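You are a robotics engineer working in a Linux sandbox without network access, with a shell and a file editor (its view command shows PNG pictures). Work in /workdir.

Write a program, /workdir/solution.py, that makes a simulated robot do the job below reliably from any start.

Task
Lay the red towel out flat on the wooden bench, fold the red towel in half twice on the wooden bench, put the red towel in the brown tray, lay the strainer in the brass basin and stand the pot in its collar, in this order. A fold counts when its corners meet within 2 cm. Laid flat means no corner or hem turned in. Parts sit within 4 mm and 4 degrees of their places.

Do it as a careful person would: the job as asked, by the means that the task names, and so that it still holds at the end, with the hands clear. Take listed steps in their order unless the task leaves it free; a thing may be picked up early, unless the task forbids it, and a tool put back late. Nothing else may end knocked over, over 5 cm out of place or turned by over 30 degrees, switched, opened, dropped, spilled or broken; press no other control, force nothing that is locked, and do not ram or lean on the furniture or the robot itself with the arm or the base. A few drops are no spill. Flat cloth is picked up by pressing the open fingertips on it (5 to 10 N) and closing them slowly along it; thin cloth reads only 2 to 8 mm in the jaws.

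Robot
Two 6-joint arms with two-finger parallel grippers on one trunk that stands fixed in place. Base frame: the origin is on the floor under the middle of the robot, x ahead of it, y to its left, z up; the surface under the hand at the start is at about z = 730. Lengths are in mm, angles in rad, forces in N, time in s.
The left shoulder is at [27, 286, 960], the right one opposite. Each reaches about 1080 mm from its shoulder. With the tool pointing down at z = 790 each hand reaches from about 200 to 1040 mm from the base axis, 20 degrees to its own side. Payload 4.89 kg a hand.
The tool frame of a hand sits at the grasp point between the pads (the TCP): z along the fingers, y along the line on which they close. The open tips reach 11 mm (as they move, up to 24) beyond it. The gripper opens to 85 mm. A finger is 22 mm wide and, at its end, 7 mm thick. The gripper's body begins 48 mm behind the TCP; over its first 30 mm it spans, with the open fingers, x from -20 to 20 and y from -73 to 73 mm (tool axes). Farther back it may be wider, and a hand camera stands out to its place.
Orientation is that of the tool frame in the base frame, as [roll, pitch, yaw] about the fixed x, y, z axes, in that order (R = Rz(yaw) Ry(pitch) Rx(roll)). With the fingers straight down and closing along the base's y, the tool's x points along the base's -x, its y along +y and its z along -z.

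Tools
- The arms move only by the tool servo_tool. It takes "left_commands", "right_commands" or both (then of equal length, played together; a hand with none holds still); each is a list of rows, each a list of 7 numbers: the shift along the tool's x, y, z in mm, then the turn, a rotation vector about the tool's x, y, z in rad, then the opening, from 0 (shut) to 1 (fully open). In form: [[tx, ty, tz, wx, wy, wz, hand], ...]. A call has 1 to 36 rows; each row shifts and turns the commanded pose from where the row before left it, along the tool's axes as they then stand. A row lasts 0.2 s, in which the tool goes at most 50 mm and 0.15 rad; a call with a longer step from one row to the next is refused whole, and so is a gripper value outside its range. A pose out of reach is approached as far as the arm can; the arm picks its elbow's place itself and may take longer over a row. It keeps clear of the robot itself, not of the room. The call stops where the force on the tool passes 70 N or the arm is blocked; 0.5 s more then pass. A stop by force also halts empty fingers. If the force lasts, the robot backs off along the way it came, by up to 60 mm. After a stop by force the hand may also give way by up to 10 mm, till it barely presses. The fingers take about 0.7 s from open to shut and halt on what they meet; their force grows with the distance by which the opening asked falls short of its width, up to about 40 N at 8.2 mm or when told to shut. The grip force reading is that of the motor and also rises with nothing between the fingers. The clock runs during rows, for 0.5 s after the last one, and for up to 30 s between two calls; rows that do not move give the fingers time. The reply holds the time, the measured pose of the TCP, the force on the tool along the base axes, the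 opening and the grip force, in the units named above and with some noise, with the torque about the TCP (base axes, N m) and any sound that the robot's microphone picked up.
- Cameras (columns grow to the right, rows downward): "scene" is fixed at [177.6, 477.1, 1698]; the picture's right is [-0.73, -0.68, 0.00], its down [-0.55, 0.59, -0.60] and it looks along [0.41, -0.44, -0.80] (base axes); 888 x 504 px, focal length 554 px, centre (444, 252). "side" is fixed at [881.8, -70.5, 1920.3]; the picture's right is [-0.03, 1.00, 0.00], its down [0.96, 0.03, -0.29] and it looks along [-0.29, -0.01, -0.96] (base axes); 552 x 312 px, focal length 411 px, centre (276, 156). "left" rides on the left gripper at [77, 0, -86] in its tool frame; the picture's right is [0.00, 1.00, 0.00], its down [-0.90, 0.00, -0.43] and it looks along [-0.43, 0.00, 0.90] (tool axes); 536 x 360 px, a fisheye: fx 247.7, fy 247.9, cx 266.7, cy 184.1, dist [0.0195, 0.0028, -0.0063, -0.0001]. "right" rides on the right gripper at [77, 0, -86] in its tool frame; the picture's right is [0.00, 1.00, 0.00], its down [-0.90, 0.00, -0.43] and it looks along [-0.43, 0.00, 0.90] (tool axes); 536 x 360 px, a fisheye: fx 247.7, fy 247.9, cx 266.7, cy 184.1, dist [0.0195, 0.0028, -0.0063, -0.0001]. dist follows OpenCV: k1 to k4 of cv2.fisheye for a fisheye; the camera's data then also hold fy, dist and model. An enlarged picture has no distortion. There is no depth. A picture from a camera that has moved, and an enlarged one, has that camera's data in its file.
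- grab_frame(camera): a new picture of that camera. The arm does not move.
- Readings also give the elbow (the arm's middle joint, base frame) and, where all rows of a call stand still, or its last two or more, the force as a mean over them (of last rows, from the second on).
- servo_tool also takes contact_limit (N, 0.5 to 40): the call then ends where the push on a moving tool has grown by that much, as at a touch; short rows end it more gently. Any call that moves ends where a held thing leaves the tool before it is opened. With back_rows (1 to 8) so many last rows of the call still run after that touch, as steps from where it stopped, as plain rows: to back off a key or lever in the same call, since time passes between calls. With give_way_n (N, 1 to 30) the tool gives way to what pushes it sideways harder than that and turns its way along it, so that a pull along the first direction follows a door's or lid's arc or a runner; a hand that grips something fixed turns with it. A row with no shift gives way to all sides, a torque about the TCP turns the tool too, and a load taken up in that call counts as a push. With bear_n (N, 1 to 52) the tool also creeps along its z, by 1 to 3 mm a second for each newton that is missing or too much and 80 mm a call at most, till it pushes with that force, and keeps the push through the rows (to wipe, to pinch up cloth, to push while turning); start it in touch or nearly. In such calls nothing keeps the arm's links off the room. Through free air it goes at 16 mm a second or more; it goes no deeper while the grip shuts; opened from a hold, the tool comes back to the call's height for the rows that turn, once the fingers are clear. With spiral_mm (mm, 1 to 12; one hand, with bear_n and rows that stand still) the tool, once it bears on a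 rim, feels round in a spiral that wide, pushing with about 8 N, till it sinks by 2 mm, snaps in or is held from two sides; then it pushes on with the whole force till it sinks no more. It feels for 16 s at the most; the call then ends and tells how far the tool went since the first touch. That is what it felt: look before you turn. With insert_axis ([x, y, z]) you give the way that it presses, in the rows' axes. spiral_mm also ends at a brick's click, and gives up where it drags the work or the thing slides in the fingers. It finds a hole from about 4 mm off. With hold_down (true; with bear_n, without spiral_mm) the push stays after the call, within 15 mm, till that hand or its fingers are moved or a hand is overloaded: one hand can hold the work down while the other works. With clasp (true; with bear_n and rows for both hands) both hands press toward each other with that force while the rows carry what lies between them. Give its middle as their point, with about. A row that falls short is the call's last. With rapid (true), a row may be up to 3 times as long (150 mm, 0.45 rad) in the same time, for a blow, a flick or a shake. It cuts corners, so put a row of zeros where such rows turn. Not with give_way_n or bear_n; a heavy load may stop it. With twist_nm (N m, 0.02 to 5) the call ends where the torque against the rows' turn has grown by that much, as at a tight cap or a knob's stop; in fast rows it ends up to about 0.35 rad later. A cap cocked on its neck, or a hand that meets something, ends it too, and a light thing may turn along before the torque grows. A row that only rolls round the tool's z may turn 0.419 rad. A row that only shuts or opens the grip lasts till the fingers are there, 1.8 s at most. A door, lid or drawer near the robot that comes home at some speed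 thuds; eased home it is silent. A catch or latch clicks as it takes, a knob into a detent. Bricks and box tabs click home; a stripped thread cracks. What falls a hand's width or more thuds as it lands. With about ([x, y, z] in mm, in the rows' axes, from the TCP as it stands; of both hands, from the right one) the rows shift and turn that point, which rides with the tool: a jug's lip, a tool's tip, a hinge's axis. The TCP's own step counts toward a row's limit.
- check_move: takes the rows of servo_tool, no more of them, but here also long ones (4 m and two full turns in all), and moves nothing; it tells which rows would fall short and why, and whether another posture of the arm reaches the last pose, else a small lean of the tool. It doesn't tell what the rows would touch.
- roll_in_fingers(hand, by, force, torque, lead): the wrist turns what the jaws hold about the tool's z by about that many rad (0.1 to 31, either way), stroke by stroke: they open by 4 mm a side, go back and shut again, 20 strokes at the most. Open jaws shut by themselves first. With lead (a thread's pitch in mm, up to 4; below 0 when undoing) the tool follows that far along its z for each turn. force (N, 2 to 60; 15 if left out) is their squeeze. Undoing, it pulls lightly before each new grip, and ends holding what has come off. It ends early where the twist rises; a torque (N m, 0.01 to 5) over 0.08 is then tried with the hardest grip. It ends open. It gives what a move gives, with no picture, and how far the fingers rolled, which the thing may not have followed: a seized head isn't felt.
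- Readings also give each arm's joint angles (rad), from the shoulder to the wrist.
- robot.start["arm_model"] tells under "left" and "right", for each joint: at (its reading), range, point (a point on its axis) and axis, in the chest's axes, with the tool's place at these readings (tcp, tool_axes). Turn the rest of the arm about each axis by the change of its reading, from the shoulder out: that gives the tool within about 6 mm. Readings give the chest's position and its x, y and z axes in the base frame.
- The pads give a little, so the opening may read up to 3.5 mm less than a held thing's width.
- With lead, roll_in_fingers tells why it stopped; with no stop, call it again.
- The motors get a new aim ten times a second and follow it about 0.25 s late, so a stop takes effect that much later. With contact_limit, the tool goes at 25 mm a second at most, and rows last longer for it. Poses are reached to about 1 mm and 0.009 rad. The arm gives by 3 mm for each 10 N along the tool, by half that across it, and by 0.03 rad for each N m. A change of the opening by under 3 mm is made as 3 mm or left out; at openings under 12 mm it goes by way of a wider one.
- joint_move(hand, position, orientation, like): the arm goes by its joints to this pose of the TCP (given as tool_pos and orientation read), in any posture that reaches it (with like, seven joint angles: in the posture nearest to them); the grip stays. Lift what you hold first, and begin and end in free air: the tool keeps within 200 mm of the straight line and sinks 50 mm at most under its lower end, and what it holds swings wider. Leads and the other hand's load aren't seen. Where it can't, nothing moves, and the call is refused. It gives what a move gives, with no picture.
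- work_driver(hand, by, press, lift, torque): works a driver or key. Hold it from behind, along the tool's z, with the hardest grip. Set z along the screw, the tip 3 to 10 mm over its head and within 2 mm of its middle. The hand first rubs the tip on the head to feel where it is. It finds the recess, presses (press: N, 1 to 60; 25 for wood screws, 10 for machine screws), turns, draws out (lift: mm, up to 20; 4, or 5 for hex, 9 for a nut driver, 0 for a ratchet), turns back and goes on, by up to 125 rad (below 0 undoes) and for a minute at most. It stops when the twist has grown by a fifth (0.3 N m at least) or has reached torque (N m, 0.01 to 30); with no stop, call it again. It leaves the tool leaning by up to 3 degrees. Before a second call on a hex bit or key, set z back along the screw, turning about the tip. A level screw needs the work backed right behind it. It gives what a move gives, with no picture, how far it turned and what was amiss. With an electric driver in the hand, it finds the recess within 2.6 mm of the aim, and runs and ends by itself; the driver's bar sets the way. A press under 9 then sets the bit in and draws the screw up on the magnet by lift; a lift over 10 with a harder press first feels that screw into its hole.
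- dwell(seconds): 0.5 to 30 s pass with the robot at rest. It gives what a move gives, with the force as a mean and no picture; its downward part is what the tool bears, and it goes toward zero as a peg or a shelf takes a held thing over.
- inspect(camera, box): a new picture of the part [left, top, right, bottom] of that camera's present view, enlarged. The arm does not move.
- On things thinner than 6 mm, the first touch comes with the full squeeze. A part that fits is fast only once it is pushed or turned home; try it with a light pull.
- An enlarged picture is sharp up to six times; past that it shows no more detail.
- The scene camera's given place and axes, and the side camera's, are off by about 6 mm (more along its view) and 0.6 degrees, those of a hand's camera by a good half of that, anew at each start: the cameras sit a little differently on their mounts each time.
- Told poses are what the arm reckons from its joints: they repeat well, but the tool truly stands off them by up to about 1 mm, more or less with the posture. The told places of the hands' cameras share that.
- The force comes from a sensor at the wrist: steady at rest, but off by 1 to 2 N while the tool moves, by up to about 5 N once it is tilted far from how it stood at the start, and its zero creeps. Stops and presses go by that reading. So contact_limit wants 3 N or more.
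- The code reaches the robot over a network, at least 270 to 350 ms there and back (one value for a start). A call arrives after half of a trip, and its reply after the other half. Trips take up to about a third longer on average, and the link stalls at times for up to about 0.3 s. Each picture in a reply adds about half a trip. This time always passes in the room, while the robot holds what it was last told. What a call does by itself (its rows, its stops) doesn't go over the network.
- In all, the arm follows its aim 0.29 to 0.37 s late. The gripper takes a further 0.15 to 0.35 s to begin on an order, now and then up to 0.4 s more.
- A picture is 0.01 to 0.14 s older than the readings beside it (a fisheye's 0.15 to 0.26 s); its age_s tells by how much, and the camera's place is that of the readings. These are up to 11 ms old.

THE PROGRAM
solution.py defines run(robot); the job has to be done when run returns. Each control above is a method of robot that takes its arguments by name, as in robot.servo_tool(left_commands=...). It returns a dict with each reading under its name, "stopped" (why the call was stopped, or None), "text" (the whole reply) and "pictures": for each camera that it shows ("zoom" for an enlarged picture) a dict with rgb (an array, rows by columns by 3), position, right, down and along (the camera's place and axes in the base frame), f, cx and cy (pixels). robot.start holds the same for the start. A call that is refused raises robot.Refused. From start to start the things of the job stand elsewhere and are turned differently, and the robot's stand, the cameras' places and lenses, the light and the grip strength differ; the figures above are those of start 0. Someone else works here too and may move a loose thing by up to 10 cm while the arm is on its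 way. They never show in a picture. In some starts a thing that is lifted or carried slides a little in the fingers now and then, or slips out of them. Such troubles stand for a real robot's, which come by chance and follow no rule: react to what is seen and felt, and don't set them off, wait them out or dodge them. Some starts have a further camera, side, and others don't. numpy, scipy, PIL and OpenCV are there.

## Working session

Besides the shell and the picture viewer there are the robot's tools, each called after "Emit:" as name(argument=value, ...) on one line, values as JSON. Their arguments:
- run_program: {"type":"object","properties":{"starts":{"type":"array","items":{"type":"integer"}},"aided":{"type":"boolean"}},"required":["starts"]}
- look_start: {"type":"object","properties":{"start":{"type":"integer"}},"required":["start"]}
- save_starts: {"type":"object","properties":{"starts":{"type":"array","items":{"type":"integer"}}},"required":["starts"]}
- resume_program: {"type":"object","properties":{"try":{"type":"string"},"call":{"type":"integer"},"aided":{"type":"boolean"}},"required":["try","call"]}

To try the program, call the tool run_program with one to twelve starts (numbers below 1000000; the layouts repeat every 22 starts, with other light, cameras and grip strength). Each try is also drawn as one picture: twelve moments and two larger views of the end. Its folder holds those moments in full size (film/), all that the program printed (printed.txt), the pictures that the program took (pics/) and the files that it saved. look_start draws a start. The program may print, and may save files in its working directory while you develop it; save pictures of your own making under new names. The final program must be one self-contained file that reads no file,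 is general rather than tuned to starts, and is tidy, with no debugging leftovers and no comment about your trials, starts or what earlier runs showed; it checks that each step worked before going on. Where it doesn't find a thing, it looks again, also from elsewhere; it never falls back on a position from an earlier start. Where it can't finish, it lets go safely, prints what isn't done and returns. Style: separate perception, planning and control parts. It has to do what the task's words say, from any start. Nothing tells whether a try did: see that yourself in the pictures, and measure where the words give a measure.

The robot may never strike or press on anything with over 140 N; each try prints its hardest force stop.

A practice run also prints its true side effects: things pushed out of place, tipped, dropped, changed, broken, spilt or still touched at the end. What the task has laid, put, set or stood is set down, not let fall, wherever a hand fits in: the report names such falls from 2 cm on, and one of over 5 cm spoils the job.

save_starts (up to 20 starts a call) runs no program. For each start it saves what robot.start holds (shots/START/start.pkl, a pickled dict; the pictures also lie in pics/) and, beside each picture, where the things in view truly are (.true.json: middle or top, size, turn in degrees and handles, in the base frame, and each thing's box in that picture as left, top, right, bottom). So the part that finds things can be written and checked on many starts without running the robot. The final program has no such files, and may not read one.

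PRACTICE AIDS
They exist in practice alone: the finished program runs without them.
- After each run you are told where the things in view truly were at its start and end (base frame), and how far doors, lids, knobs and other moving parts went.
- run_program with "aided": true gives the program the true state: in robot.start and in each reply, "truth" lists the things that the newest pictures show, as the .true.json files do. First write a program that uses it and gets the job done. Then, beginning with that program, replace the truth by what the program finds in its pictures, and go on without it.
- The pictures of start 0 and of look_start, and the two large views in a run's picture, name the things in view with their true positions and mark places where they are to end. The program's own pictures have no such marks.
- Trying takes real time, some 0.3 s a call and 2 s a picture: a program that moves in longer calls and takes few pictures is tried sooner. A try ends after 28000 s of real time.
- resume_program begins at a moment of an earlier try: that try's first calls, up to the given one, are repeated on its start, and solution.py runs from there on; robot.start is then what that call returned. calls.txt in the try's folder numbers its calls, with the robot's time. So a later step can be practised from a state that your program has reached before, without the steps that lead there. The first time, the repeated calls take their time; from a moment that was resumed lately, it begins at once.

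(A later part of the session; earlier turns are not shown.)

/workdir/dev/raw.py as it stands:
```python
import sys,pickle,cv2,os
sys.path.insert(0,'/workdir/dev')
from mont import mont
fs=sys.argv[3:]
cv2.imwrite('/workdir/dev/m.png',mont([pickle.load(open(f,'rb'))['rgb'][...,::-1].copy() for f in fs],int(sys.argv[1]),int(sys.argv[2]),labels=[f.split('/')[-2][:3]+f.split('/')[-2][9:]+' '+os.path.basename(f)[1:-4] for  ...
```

```bash
cd /workdir; grep -n "try_to_stack" runs/122_start258/log.txt | head -3; awk '/== try_to_stack/{n++} n>=1 && n<=4' runs/122_start258/log.txt | grep -v "^pic" | sed 's/stopped in row.*as was asked.*/touch/' | cut -c1-170 | grep -v "g8[05]\.[0-9] $\|g79" | head -90; cat src/24_brass.py
```

```text
266:== try_to_stack
312:== try_to_stack
360:!! try_to_stack the pot sits askew
== try_to_stack
== find_parts
== calibrate
  [1510] t=689.0 r [637.5, -527.9, 75.9] F[0.5, -0.2, -0.8] g81.2 
  [1512] t=690.8 r [637.4, -528.1, 157.7] F[0.8, -0.2, -0.6] g81.2 
fit strainer 3 [ 639.7 -529.   743. ] lean [-0.2  0. ] dfoot [ 1.7 -0.9  0. ] share 0.99 ([-0.3, 0.0, -1.0], 0)
  [1515] t=694.2 r [732.8, -266.4, 170.0] F[0.5, -0.7, 0.4] g84.4 
  [1518] t=698.9 r [645.5, -396.6, 169.0] F[0.8, 1.2, 1.1] g84.4 
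fit basin 2 [ 750.9 -371.8  754.4] lean [-0.7  0.2] dfoot [-1.2  2.4  0.4] share 0.90 ([-0.1, 1.2, -0.6], 0)
  [1523] t=703.8 r [621.4, -426.1, 162.4] F[0.5, -0.4, 0.0] g84.4 
  [1527] t=708.0 r [535.6, -528.7, 162.4] F[0.9, 0.4, 1.5] g84.4 
fit strainer 2 [ 639.7 -528.8  743.3] lean [-0.3  0.1] dfoot [0.1 0.2 0.3] share 1.00 ([-0.3, 0.2, -0.7], 0)
fit strainer 3 [ 639.6 -528.8  743.2] lean [-0.4  0.1] dfoot [-0.1 -0.  -0. ] share 0.95 ([-0.4, 0.2, -0.8], 0)
== grip
  [1538] t=717.5 r [640.4, -528.8, 27.9] F[-0.1, -0.7, -0.3] g57.6 
== set_into
  [1540] t=719.3 r [639.5, -528.9, 86.3] F[0.4, 0.1, -2.3] g57.6 
fit strainer 1 [ 640.1 -529.9  802.3] lean [-0.1  0.2] dfoot [ 1.2 -1.1  0.6] share 0.91 ([0.1, 0.1, -1.7], 1)
  [1544] t=722.7 r [751.1, -371.1, 80.4] F[0.3, 0.3, -1.9] g57.6 
  [1547] t=724.6 r [751.2, -371.6, 80.7] F[0.9, 0.5, -2.3] g57.6 
  [1550] t=727.3 r [749.9, -370.9, 59.3] F[0.2, 0.4, -1.5] g57.6 touch
== check_seat
  [1556] t=735.0 r [732.1, -264.3, 169.9] F[0.7, -0.5, 0.1] g82.8 
  [1560] t=739.7 r [644.3, -393.4, 170.5] F[0.3, 1.6, 0.5] g82.8 
fit basin 2 [ 750.7 -372.1  754.8] lean [-0.8  0.2] dfoot [-0.2 -0.3  0.4] share 0.90 ([-0.3, 0.9, -0.2], 0)
fit strainer 2 [ 750.2 -371.3  775.8] lean [-0.8  0.2] dfoot [-0.8  0.8  0. ] share 0.69 ([-0.8, 0.7, -0.2], 0)
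== try_to_stack
== find_parts
  [1564] t=742.8 r [705.1, -430.0, 304.9] F[0.8, -0.2, -0.5] g82.8 
  [1570] t=748.0 r [796.0, -276.3, 169.2] F[0.8, -1.3, -0.3] g82.8 
  [1575] t=753.7 r [644.0, -395.6, 169.9] F[0.3, 0.7, 1.8] g82.8 
fit basin 2 [ 750.7 -371.8  754.6] lean [-0.8  0.1] dfoot [0.5 2.3 0.6] share 0.93 ([-0.3, 1.2, -0.4], 0)
fit strainer 2 [ 749.3 -371.1  775.6] lean [-0.8  0.1] dfoot [-1.6  0.8  0. ] share 0.67 ([-1.7, 0.9, -0.4], 0)
  [1582] t=760.2 r [871.0, -367.0, 188.3] F[0.7, -0.8, -0.6] g82.8 
  [1587] t=766.0 r [704.3, -499.4, 189.1] F[0.9, 0.7, 1.7] g82.8 
fit pot 2 [ 826.7 -474.2  781. ] lean [-12.5   0.6] dfoot [-5.5  2.4  0.1] share 0.86 ([-1.3, -0.2, -1.0], 13)
  [1590] t=768.9 r [846.0, -475.9, 139.2] F[0.1, 0.1, -0.6] g82.8 
fit pot 3 [ 826.9 -473.8  781.1] lean [-12.7   0.2] dfoot [-0.1 -0.   0.1] share 0.84 ([-1.1, 0.2, -0.9], 13)
== grip
  [1594] t=772.9 r [834.6, -474.5, 85.6] F[1.2, 0.5, -1.5] g82.8 
  [1597] t=775.8 r [835.5, -474.8, 93.1] F[0.4, 0.1, -2.2] g52.4 
== set_into
  [1599] t=777.8 r [815.5, -475.1, 174.5] F[1.1, -0.3, -1.9] g52.4 
fit pot 1 [ 817.7 -473.8  860.3] lean [-1.5  2.6] dfoot [ 0.1  2.2 -1.3] share 1.00 ([0.7, 1.2, -2.7], 1)
  [1602] t=780.5 r [748.7, -373.0, 159.5] F[0.2, 0.3, -3.1] g52.4 
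  [1604] t=782.4 r [748.9, -373.0, 159.8] F[0.4, -0.1, -2.0] g52.4 
  [1608] t=785.7 r [748.3, -372.3, 130.4] F[1.0, 0.4, -2.0] g52.4 touch
== check_seat
  [1617] t=794.8 r [781.6, -241.5, 211.6] F[0.6, -0.7, -0.7] g83.6 
  [1623] t=799.8 r [620.2, -346.1, 211.2] F[-0.2, 1.2, 1.3] g83.6 
fit basin 2 [ 751.  -371.9  754.5] lean [-0.2  0.1] dfoot [ 0.5 -0.1 -0.2] share 0.67 ([-0.0, 1.1, -0.5], 0)
fit pot 2 [ 747.8 -370.6  817.8] lean [ 0.1 -0. ] dfoot [-3.1  1.3  0.3] share 0.49 ([-1.2, 0.4, -0.2], 0)
== grip
  [1635] t=810.2 r [747.4, -370.2, 131.0] F[0.9, -0.3, -0.8] g53.2 
!! check_seat the pot sits askew
  dwell 84.8 53.2
  [1639] t=813.5 r [747.3, -370.1, 156.5] F[-0.1, 0.4, -2.8] g53.2 
  [1642] t=817.1 r [843.8, -474.7, 127.6] F[0.8, -0.4, -2.9] g53.2 
  [1645] t=820.8 r [836.4, -474.6, 93.5] F[0.9, -0.4, -2.5] g53.2 touch
!! try_to_stack the pot sits askew
== try_to_stack
== find_parts
  [1650] t=827.6 r [705.7, -430.2, 305.7] F[-0.5, -0.6, -0.2] g84.4 
  [1654] t=832.7 r [794.4, -275.5, 169.6] F[0.2, -0.1, -0.3] g84.4 
  [1659] t=838.4 r [643.3, -396.1, 169.2] F[0.0, 1.0, 0.9] g84.4 
fit basin 2 [ 750.7 -371.7  754.2] lean [-0.6  0.2] dfoot [0.6 2.5 0.2] share 0.90 ([-0.3, 1.3, -0.8], 0)
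fit strainer 2 [ 747.7 -370.1  776. ] lean [-0.6  0.2] dfoot [-3.2  1.6  0.8] share 0.66 ([-2.3, 1.9, 0.0], 0)
  [1665] t=845.4 r [872.2, -369.1, 188.9] F[1.2, -0.6, -0.6] g84.4 
  [1669] t=851.3 r [704.2, -502.1, 188.0] F[0.0, 0.9, 1.5] g84.4 
fit pot 2 [ 827.6 -475.2  781.2] lean [-11.8   0.6] dfoot [-4.1  3.3  0.2] share 0.88 ([-0.4, 0.8, -0.8], 13)
fit pot 3 [ 827.7 -475.3  781.1] lean [-11.7   0.5] dfoot [ 0.1 -0.  -0.1] share 0.86 ([-0.3, 0.7, -0.9], 13)
== grip
  [1678] t=861.2 r [836.0, -475.5, 93.8] F[0.3, 0.2, -1.3] g53.2 
== set_into
  [1680] t=863.3 r [816.7, -474.8, 175.1] F[-0.3, 0.4, -2.3] g53.2 
fit pot 1 [ 818.7 -474.9  860.5] lean [-1.9  2.1] dfoot [-0.3  2.2 -1.1] share 0.96 ([0.7, 1.1, -1.5], 1)
  [1683] t=866.2 r [747.6, -369.8, 161.3] F[-0.1, -0.3, -1.8] g53.2 
  [1685] t=868.1 r [745.9, -370.9, 159.9] F[0.5, 0.0, -2.4] g53.2 
  [1689] t=871.3 r [747.7, -370.3, 131.4] F[0.6, 0.3, -1.6] g53.2 touch
== check_seat
  [1695] t=880.2 r [782.8, -242.8, 211.4] F[1.0, -0.7, -0.3] g83.2 
  [1698] t=885.2 r [620.6, -345.7, 212.0] F[0.2, 1.3, 1.7] g83.2 
fit basin 2 [ 750.6 -371.9  754.7] lean [-0.2  0.1] dfoot [ 0.1 -0.2  0.5] share 0.62 ([-0.4, 1.1, -0.3], 0)
fit pot 2 [ 746.9 -370.3  818. ] lean [ 0.1 -0.1] dfoot [-3.7  1.5  0.3] share 0.48 ([-1.1, 0.7, 0.0], 0)
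== grip
  [1708] t=896.2 r [747.2, -369.9, 131.4] F[0.2, 0.2, -0.1] g52.8 
!! check_seat the pot sits askew
  dwell 84.8 52.8
  [1711] t=899.5 r [747.2, -369.9, 156.3] F[0.3, 0.4, -3.5] g52.8 
  [1714] t=902.9 r [843.4, -475.4, 127.9] F[1.1, -0.4, -3.8] g52.8 
# ---------------------------------------------------------------------------
# Perception: the brass parts
# ---------------------------------------------------------------------------

@dataclass(frozen=True)
class Part:
    """A round part. profile: radius and height from the foot up; seat and grip: the heights at
    which it bears the next part and to which the fingertips go; upset: its tilt when it has fallen."""
    name: str
    profile: tuple
    seat: float = 0.0
    grip: float = 0.0
    upset: float = 0.0
    foot: tuple = (0.0, 0.0, 0.0)
    lean: tuple = (0.0, 0.0)

    @property
    def height(self):
        return self.profile[-1][1]

    @property
    def radius(self):
        return max(self.profile)[0]

    @property
    def middle(self):
        return self.on_axis(max(self.profile)[1])

    @property
    def xy(self):
        return self.middle[:2]

    def place(self, points):
        return self.foot + points @ swing(self.lean).T

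    def on_axis(self, height):
        return self.place(np.array([0, 0, height]))

    def clearance(self, xy):
        return np.linalg.norm(xy - self.xy, axis=-1) - self.radius

    def put(self, middle, lean):
        part = replace(self, lean=np.array(lean, float))
        return replace(part, foot=part.foot + (middle - part.middle))

    def seated_in(self, base):
        return replace(self, foot=base.on_axis(base.seat), lean=base.lean)

    def rings(self):
        profile = np.vstack([np.linspace(a, b, int(dist(a, b) / 4) + 1, endpoint=False)
                             for a, b in zip(self.profile, self.profile[1:])] + [self.profile[-1]])
        return np.array([circle(np.zeros(2), radius, height - BENCH_Z, 90) for radius, height in profile])

    def surface(self):
        return self.place(np.vstack(self.rings()))


BASIN = Part('basin', ((56.8, 0), (61.5, 6.9), (68.1, 27.3), (69.2, 40)), seat=32)
STRAINER = Part('strainer', ((64, 0), (65.2, 2.8), (28.6, 2.8), (28.6, 18)), seat=3, grip=5, upset=0.35)
POT = Part('pot', ((23.2, 0), (25.2, 16.3), (35.6, 30.3), (39.9, 44.2), (36.5, 58.9), (21, 73.8), (20.7, 88.6),
                   (26.9, 96)), grip=71, upset=1.5)


def spot_part(picture, bench, part):
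    """The part roughly where a picture from above shows it, or None."""
    h = max(part.profile)[1] + 4
    view = Map(picture, bench.low, bench.high, 2.0, h)
    brass = ndimage.binary_fill_holes((view.yellow > view.wood()[2] + 0.25) | (view.rgb[..., 1] > 228))
    score, xy = view.best_match(brass, part.put(np.zeros(3), (0, 0)).clearance)
    return part.put(at_height(xy, h), (0, 0)) if score > 0.55 else None


def upsets(part):
    """The ways in which a part that has fallen about there may lie."""
    h = 3 + part.radius * np.sin(part.upset)
    return [part.put(at_height(part.xy, h), part.upset * way) for way in direction(np.arange(0, 6.2, np.pi / 6))]


def silhouette(part, picture):
    """The part's points that make its outline in a picture: in its own frame, in pixels, and the way out there."""
    rings = part.rings()
    pixels = project(picture, part.place(rings))
    outward = unit(np.roll(pixels, 1, 1) - np.roll(pixels, -1, 1))[..., ::-1] * [1, -1]
    outward *= np.sign((outward * (pixels - pixels.mean(1, keepdims=True))).sum(-1, keepdims=True))
    fine = (pixels - pixels.min((0, 1))) * 980 / np.ptp(pixels, axis=(0, 1)).max() + 10.5
    body = np.zeros((1000, 1000), np.uint8)
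    for band in zip(fine, fine[1:]):
        cv2.fillConvexPoly(body, cv2.convexHull(np.vstack(band).astype(np.int32)), 1)
    column, row = np.moveaxis((fine + 2 * outward).astype(int), -1, 0)
    keep = (body[row, column] == 0) & sees(picture, pixels + 4 * outward) & sees(picture, pixels - 4 * outward)
    return rings[keep], pixels[keep], outward[keep]


def brass_edges(picture, pixels, outward, reach):
    """How far outward of these pixels, within reach, the brass ends, and whether it is seen to end at all."""
    yellow = colour_layers(picture['rgb'])[2]
    yellow = np.clip(yellow - np.percentile(yellow[picture['clear'] > 0], 40), 0.08, 0.45)
    steps = np.arange(-reach - 3, reach + 3.1, 0.5)
    line = (pixels[:, None] + steps[:, None] * outward[:, None]).astype(np.float32)

    def slope(layer, blur):
        return ndimage.gaussian_filter1d(cv2.remap(layer, line, None, cv2.INTER_LINEAR), blur, axis=1, order=1)

    fall = -slope(yellow, 3) * sees(picture, line + 3 * outward[:, None]) * (1 - 0.4 * abs(steps) / steps[-1])
    rough = steps[np.argmax(fall, 1)]
    change = (slope(picture['rgb'].astype(np.float32), 1.5) ** 2).sum(-1) * (abs(steps - rough[:, None]) < 3.1)
    return (change ** 2 @ steps) / ((change ** 2).sum(1) + 1e-9), fall.max(1) > 0.015


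def match_outline(part, picture, reach):
    """Points of the part's outline, the pixels where the brass ends near them, and the way out in mm a pixel."""
    size = dist(picture['position'], part.on_axis(part.height / 2)) / picture['f']
    points, pixels, outward = silhouette(part, picture)
    if len(points) < 20:
        raise Trouble(f'the {part.name} is out of view')
    offset, found = brass_edges(picture, pixels, outward, reach / size)
    return points, pixels + offset[:, None] * outward, size * outward * found[:, None]


@dataclass
class Fit:
    """share: how much of the part's outline the pictures bear out."""
    part: Part
    share: float
    mount: np.ndarray = None


def fit_part(part, pictures, with_mount=False):
    """Move the part till its outline lies on the brass in all pictures; with_mount, the camera on its hand too."""
    leeway = np.array([10, 10, 3, 0.1, 0.1] + with_mount * [3.5, 3.5, 3.5, 0.006, 0.006, 0.006])

    def state(change):
        views = [remounted(picture, change[5:]) for picture in pictures] if with_mount else pictures
        return part.put(part.middle + change[:3], part.lean + change[3:5]), views

    def misses(change):
        moved, views = state(change)
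        return [((project(view, moved.place(points)) - edge) * outward).sum(1)
                for view, (points, edge, outward) in zip(views, matches)]

    def cost(change, outlier):
        return np.r_[outlier * np.arctan(np.concatenate(misses(change)) / outlier), change / leeway]

    change = np.zeros(len(leeway))
    for reach in (14, 14, 7, 3, 2):
        moved, views = state(change)
        matches = [match_outline(moved, view, reach) for view in views]
        change = optimize.least_squares(cost, change, args=(reach / 3,), x_scale=leeway, max_nfev=15).x
    share = min(((abs(miss) < 1) & outward.any(1)).mean() for miss, (_, _, outward) in zip(misses(change), matches))
    return Fit(state(change)[0], share, change[5:])


def still_there(part, picture):
    return match_outline(part, picture, 5)[2].any(1).mean() > 0.4


def fit_collar(strainer, pictures):
    """The strainer shifted to where the bright rim of its collar is; in the basin it has no outline of its own."""
    shifts = np.stack(np.meshgrid(*[np.arange(-8, 8.1, 0.8)] * 3), -1).reshape(-1, 3)
    rings = np.array([circle(np.zeros(2), radius, strainer.height - BENCH_Z, 36) for radius in (24.9, 27.3, 29.7)])
    ridge = np.zeros(len(shifts))
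    for picture in pictures:
        pixels = project(picture, strainer.place(rings)[:, None] + shifts[:, None])
        inner, rim, outer = ndimage.map_coordinates(colour_layers(picture['rgb'])[0], pixels.T[::-1], order=1).T
        ridge += np.clip(rim - np.maximum(inner, outer), 0, 0.25).mean(1)
    return Fit(replace(strainer, foot=strainer.foot + shifts[np.argmax(ridge)]), 4 * ridge.max() / len(pictures))
```

```bash
cd /workdir; cp -r src src_bak9; cat dev/pg2.py; python3 dev/pg2.py | cut -c1-150 | tail -75
```

```text
import pickle,numpy as np,cv2
R=pickle.load(open('/workdir/dev/packets.pkl','rb'))
for r in sorted(R,key=lambda r:r['P']):
    o=r['outline']; 
    if r['tray']: o=o+(r['eye'][:2]-o)*5/500
    (c,s,a)=cv2.minAreaRect(o.astype(np.float32)); box=cv2.boxPoints((c,s,a)); nl=box[np.argmax(box@[-1,1])]
    notch=np.linalg.norm(o-nl,axis=1).min(); p=(o-r['middle'])@r['axes'].T
    w=lambda y:np.ptp(p[abs(p[:,1]-y)<12,0])
    l=lambda x:np.ptp(p[abs(p[:,0]-x)<12,1])
    area=cv2.contourArea(o.astype(np.float32))
    print(r['f'][5:].replace('_start',' ')[:22].ljust(22),'T' if r['tray'] else ' ','P%2.0f D%2.0f'%(r['P'],r['D']),r['size'].round().astype(int),'dis %.3f %.3f'%(r['dis'],r['disc']),'rect',np.sort(s).round().astype(int),'notch %2.0f flare %3.0f len %3.0f %3.0f'%(notch,w(75)-w(-80),l(-50),l(50)))
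121 246/p053_find_tray T P 6 D12 [155 216] dis 0.014 0.125 rect [155 216] notch  5 flare   1 len 215 211
121 242/p051_find_tray T P 7 D11 [157 220] dis 0.005 0.069 rect [157 219] notch  5 flare   3 len 219 216
114 217/p027_fold_agai   P 7 D15 [157 212] dis 0.001 0.022 rect [156 215] notch  7 flare   3 len 213 212
097 188/p025_fold_agai   P 7 D11 [154 212] dis 0.013 0.016 rect [156 213] notch  8 flare  -4 len 212 212
119 222/p048_find_tray T P 8 D13 [156 212] dis 0.002 0.000 rect [152 212] notch  7 flare   0 len 208 211
114 217/p030_end.pkl   T P 8 D12 [158 220] dis 0.005 0.041 rect [157 220] notch  7 flare   3 len 220 217
121 246/p049_fold_agai   P 8 D16 [150 210] dis 0.004 0.017 rect [151 211] notch  5 flare  -1 len 211 209
121 248/p028_stroke.pk   P 9 D13 [156 213] dis 0.004 0.000 rect [155 216] notch  6 flare  -1 len 213 213
084 159/p029_f3.pkl    T P13 D20 [154 211] dis 0.001 0.000 rect [152 211] notch  7 flare   0 len 208 209
121 251/p028_stroke.pk   P13 D14 [151 212] dis 0.006 0.000 rect [154 215] notch  9 flare  -5 len 212 213
121 251/p031_find_tray T P13 D14 [155 216] dis 0.007 0.006 rect [155 215] notch 10 flare   8 len 214 212
097 177/p020_fold_agai   P14 D17 [156 209] dis 0.017 0.092 rect [154 212] notch 10 flare  -0 len 210 207
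097 187/p020_fold_agai   P14 D22 [151 209] dis 0.064 0.043 rect [153 210] notch  9 flare  -6 len 210 208
121 248/p031_find_tray T P14 D15 [160 220] dis 0.017 0.149 rect [158 219] notch  3 flare   5 len 219 217
097 180/p042_fold_agai   P14 D25 [155 215] dis 0.008 0.014 rect [155 214] notch  8 flare  -3 len 212 214
084 159/p025_f2.pkl      P14 D19 [152 213] dis 0.000 0.000 rect [154 214] notch  6 flare   2 len 213 213
121 248/p027_fold_agai   P14 D16 [156 215] dis 0.003 0.016 rect [156 217] notch  7 flare  -0 len 214 214
097 195/p035_fold_agai   P15 D20 [154 213] dis 0.041 0.259 rect [154 213] notch  8 flare   1 len 212 210
121 251/p027_fold_agai   P15 D16 [151 212] dis 0.004 0.007 rect [155 214] notch 13 flare  -5 len 212 213
097 190/p045_fold_agai   P15 D18 [150 211] dis 0.040 0.130 rect [153 211] notch 18 flare  -5 len 209 211
119 240/p029_find_tray T P16 D18 [154 210] dis 0.000 0.000 rect [153 211] notch  8 flare   3 len 206 209
097 190/p031_fold_agai   P17 D25 [150 210] dis 0.131 0.093 rect [151 212] notch 13 flare  -1 len 208 209
119 220/p059_find_tray T P17 D23 [156 214] dis 0.000 0.000 rect [154 213] notch  4 flare  -0 len 211 211
119 227/p068_fold_agai   P17 D29 [152 210] dis 0.012 0.059 rect [153 212] notch  6 flare  -3 len 211 210
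119 222/p045_fold_agai   P19 D19 [153 210] dis 0.005 0.000 rect [155 214] notch 13 flare  -5 len 209 211
084 173/p034_f2.pkl      P20 D32 [158 215] dis 0.002 0.034 rect [157 217] notch 11 flare   7 len 217 214
114 205/p023_end.pkl   T P20 D27 [162 217] dis 0.003 0.015 rect [161 212] notch  6 flare   7 len 211 211
119 240/p026_fold_agai   P20 D22 [153 213] dis 0.000 0.000 rect [157 215] notch 11 flare  -5 len 214 212
084 175/p031_f3.pkl    T P21 D24 [157 221] dis 0.010 0.106 rect [159 223] notch 15 flare   5 len 208 208
097 176/p022_fold_agai   P21 D22 [150 212] dis 0.015 0.020 rect [151 213] notch  9 flare  -2 len 211 210
119 227/p033_fold_agai   P21 D24 [160 213] dis 0.126 0.041 rect [154 216] notch 11 flare  -7 len 214 209
084 175/p027_f2.pkl      P21 D24 [154 211] dis 0.009 0.074 rect [155 211] notch  9 flare   5 len 210 211
114 205/p020_fold_agai   P21 D28 [163 215] dis 0.003 0.000 rect [159 213] notch  6 flare   6 len 211 212
114 216/p022_fold_agai   P22 D34 [161 215] dis 0.008 0.014 rect [159 214] notch  9 flare   4 len 214 211
114 216/p025_end.pkl   T P24 D31 [162 218] dis 0.004 0.035 rect [162 217] notch 12 flare   9 len 216 214
084 161/p028_f3.pkl    T P25 D29 [159 225] dis 0.014 0.097 rect [156 225] notch  7 flare   4 len 225 216
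084 173/p038_f3.pkl    T P25 D36 [169 226] dis 0.011 0.090 rect [177 228] notch  6 flare  12 len 228 213
119 236/p046_find_tray T P25 D25 [159 212] dis 0.005 0.067 rect [158 212] notch  4 flare   9 len 212 210
097 197/p037_fold_agai   P25 D33 [153 214] dis 0.020 0.080 rect [154 215] notch  8 flare  -3 len 213 214
114 200/p029_end.pkl   T P26 D26 [160 220] dis 0.010 0.034 rect [160 220] notch 13 flare   7 len 220 213
097 190/p047_recover.p   P26 D27 [148 215] dis 0.051 0.165 rect [148 217] notch  6 flare   2 len 215 213
119 220/p056_fold_agai   P27 D31 [149 208] dis 0.003 0.015 rect [151 211] notch  5 flare  -4 len 211 208
119 227/p071_find_tray T P27 D31 [159 218] dis 0.021 0.065 rect [156 217] notch  9 flare   5 len 217 213
121 247/p031_find_tray T P27 D28 [162 221] dis 0.024 0.081 rect [163 223] notch 17 flare   7 len 221 211
097 187/p023_find_tray T P27 D29 [161 221] dis 0.038 0.177 rect [158 223] notch 15 flare  -2 len 223 198
097 195/p037_recover.p   P28 D29 [158 216] dis 0.030 0.144 rect [153 217] notch  9 flare   2 len 217 213
097 177/p036_find_tray T P30 D30 [155 227] dis 0.073 0.350 rect [155 227] notch  7 flare  -1 len 226 223
084 156/p033_recover.p   P30 D31 [145 219] dis 0.093 0.043 rect [147 222] notch  9 flare   0 len 219 211
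121 247/p028_stroke.pk   P31 D31 [153 220] dis 0.043 0.128 rect [157 224] notch 17 flare   5 len 222 211
119 236/p043_fold_agai   P31 D31 [154 212] dis 0.008 0.066 rect [155 214] notch  8 flare   4 len 214 211
084 163/p030_f3.pkl    T P31 D33 [157 225] dis 0.016 0.057 rect [157 226] notch 15 flare  -2 len 225 215
084 166/p032_f2.pkl      P31 D35 [151 213] dis 0.002 0.014 rect [154 216] notch 10 flare   2 len 216 204
097 190/p050_find_tray T P32 D32 [156 225] dis 0.076 0.309 rect [154 225] notch  7 flare   2 len 224 219
097 180/p045_find_tray T P32 D37 [158 230] dis 0.075 0.349 rect [160 229] notch 11 flare  10 len 226 224
114 200/p026_fold_agai   P33 D33 [154 218] dis 0.013 0.000 rect [154 221] notch 18 flare  -4 len 219 213
097 176/p025_find_tray T P33 D33 [164 220] dis 0.025 0.109 rect [161 220] notch  8 flare   9 len 221 215
097 186/p029_recover.p   P34 D34 [164 216] dis 0.061 0.273 rect [162 217] notch 16 flare  14 len 218 212
084 164/p020_f2.pkl      P36 D39 [167 214] dis 0.220 0.302 rect [154 212] notch 12 flare   7 len 212 205
084 155/p023_f2.pkl      P37 D37 [160 224] dis 0.027 0.197 rect [161 226] notch 21 flare  15 len 226 215
084 154/p043_f2.pkl      P38 D39 [156 215] dis 0.005 0.000 rect [157 218] notch  6 flare   9 len 217 210
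121 247/p027_fold_agai   P39 D41 [152 214] dis 0.114 0.107 rect [153 223] notch 15 flare  -5 len 223 209
097 186/p032_find_tray T P39 D40 [173 230] dis 0.034 0.110 rect [172 230] notch 19 flare  15 len 229 222
097 195/p040_find_tray T P40 D40 [160 227] dis 0.047 0.123 rect [158 226] notch 19 flare   7 len 225 219
084 155/p027_f3.pkl    T P42 D47 [162 236] dis 0.052 0.288 rect [163 239] notch 24 flare  13 len 239 221
097 197/p046_recover.p T P45 D49 [172 226] dis 0.038 0.152 rect [164 226] notch 19 flare  14 len 225 217
097 197/p048_recover.p T P45 D49 [172 224] dis 0.038 0.160 rect [165 223] notch 19 flare  13 len 222 216
084 166/p036_f3.pkl    T P45 D48 [160 234] dis 0.040 0.277 rect [156 235] notch 12 flare   3 len 233 224
097 197/p044_recover.p T P45 D45 [172 227] dis 0.038 0.152 rect [165 226] notch 20 flare  15 len 227 216
097 197/p040_find_tray T P46 D46 [173 225] dis 0.039 0.173 rect [166 227] notch 21 flare  17 len 225 194
097 197/p042_recover.p T P46 D47 [171 227] dis 0.039 0.168 rect [166 226] notch 21 flare  16 len 225 215
097 177/p023_find_tray T P48 D50 [182 227] dis 0.062 0.280 rect [172 226] notch 23 flare  23 len 226 217
097 187/p027_recover.p   P52 D52 [161 225] dis 0.055 0.306 rect [164 229] notch 14 flare  -8 len 230 207
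084 161/p024_f2.pkl      P53 D54 [156 216] dis 0.005 0.035 rect [159 218] notch 13 flare   9 len 218 209
084 163/p026_f2.pkl      P54 D54 [151 215] dis 0.008 0.050 rect [152 218] notch 15 flare   2 len 218 204
084 156/p029_f2.pkl      P58 D61 [148 213] dis 0.010 0.024 rect [149 214] notch  7 flare  -1 len 212 208
```

```bash
cd /workdir; ls runs/122_start256/p*find_parts*.pkl | tail -4; python3 dev/raw.py 2 700 $(ls runs/122_start256/p*find_parts*.pkl | tail -4); cat src/20_maps.py | sed -n 40,105p
```

```text
runs/122_start256/p073_find_parts.pkl
runs/122_start256/p074_find_parts.pkl
runs/122_start256/p075_find_parts.pkl
runs/122_start256/p076_find_parts.pkl

def sees(picture, pixels):
    clear = picture.get('clear', np.ones(picture['rgb'].shape[:2], np.uint8))
    return ndimage.map_coordinates(clear, np.moveaxis(pixels[..., ::-1], -1, 0), order=0) > 0


def circle(xy, radius, h=0.0, count=16):
    return at_height(xy + radius * direction(np.linspace(0, 2 * np.pi, count, endpoint=False)), h)


def at_height(xy, h):
    xy = np.asarray(xy, float)
    return np.concatenate([xy, np.full_like(xy[..., :1], BENCH_Z + h)], -1)


def colour_layers(rgb, blur=1.0):
    """Brightness, redness and yellowness as logarithms, so that the light only shifts them."""
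    log = np.log(cv2.GaussianBlur(rgb.astype(np.float32), (0, 0), blur) + 4)
    return log[..., 1], log[..., 0] - log[..., 1], log[..., 1] - log[..., 2]


class Map:
    """A picture redrawn as a level plane at height h: rows run along x, columns along y."""

    def __init__(self, picture, low, high, res=1.0, h=2.0):
        self.low, self.res, self.h, self.eye = np.array(low, float), res, h, np.array(picture['position'])
        self.xy = np.stack(np.meshgrid(*(np.arange(a, b, res) for a, b in zip(low, high)), indexing='ij'), -1)
        pixel = project(picture, at_height(self.xy, h)).astype(np.float32)
        self.seen = sees(picture, pixel)
        self.rgb = cv2.remap(picture['rgb'], pixel, None, cv2.INTER_LINEAR, borderMode=cv2.BORDER_REPLICATE)
        self.light, self.red, self.yellow = colour_layers(self.rgb)

    def place(self, cell):
        return self.low + np.asarray(cell, float) * self.res

    def raised(self, xy, h):
        """Where a point of the map truly is if it lies at this height."""
        return xy + (self.eye[:2] - xy) * (h - self.h) / (self.eye[2] - BENCH_Z - self.h)

    def sample(self, layer, xy):
        cell = np.moveaxis((np.asarray(xy) - self.low) / self.res, -1, 0)
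        return ndimage.map_coordinates(layer, cell, order=1, mode='nearest')

    def morph(self, mask, operation, radius):
        size = 2 * int(round(radius / self.res)) + 1
        disc = cv2.getStructuringElement(cv2.MORPH_ELLIPSE, (size, size))
        return cv2.morphologyEx(mask.astype(np.uint8), operation, disc) > 0

    def blur(self, layer, radius):
        return cv2.GaussianBlur(layer.astype(np.float32), (0, 0), radius / self.res)

    def wood(self):
        """Brightness, redness and yellowness of the bench top, which fills most of the map."""
        bare = self.seen & (self.yellow > np.percentile(self.yellow[self.seen], 75) - 0.1)
        return [np.median(layer[bare]) for layer in (self.light, self.red, self.yellow)]

    def best_match(self, mask, clearance):
        """How well, up to 1, and where a shape fits the mask. clearance tells how far points are outside it."""
        steps = np.arange(-200, 201, self.res)
        outside = clearance(np.stack(np.meshgrid(steps, steps, indexing='ij'), -1))
        body, rim, round_it = outside < 0, abs(outside + 6) < 6, abs(outside - 7) < 6
        kernel = 0.25 * body / body.sum() + 0.25 * rim / rim.sum() - 0.5 * round_it / round_it.sum()
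        score = cv2.filter2D((2 * mask.astype(np.float32) - 1) * self.seen, -1, kernel, borderType=cv2.BORDER_CONSTANT)
        return score.max(), self.place(np.unravel_index(np.argmax(score), score.shape))
```

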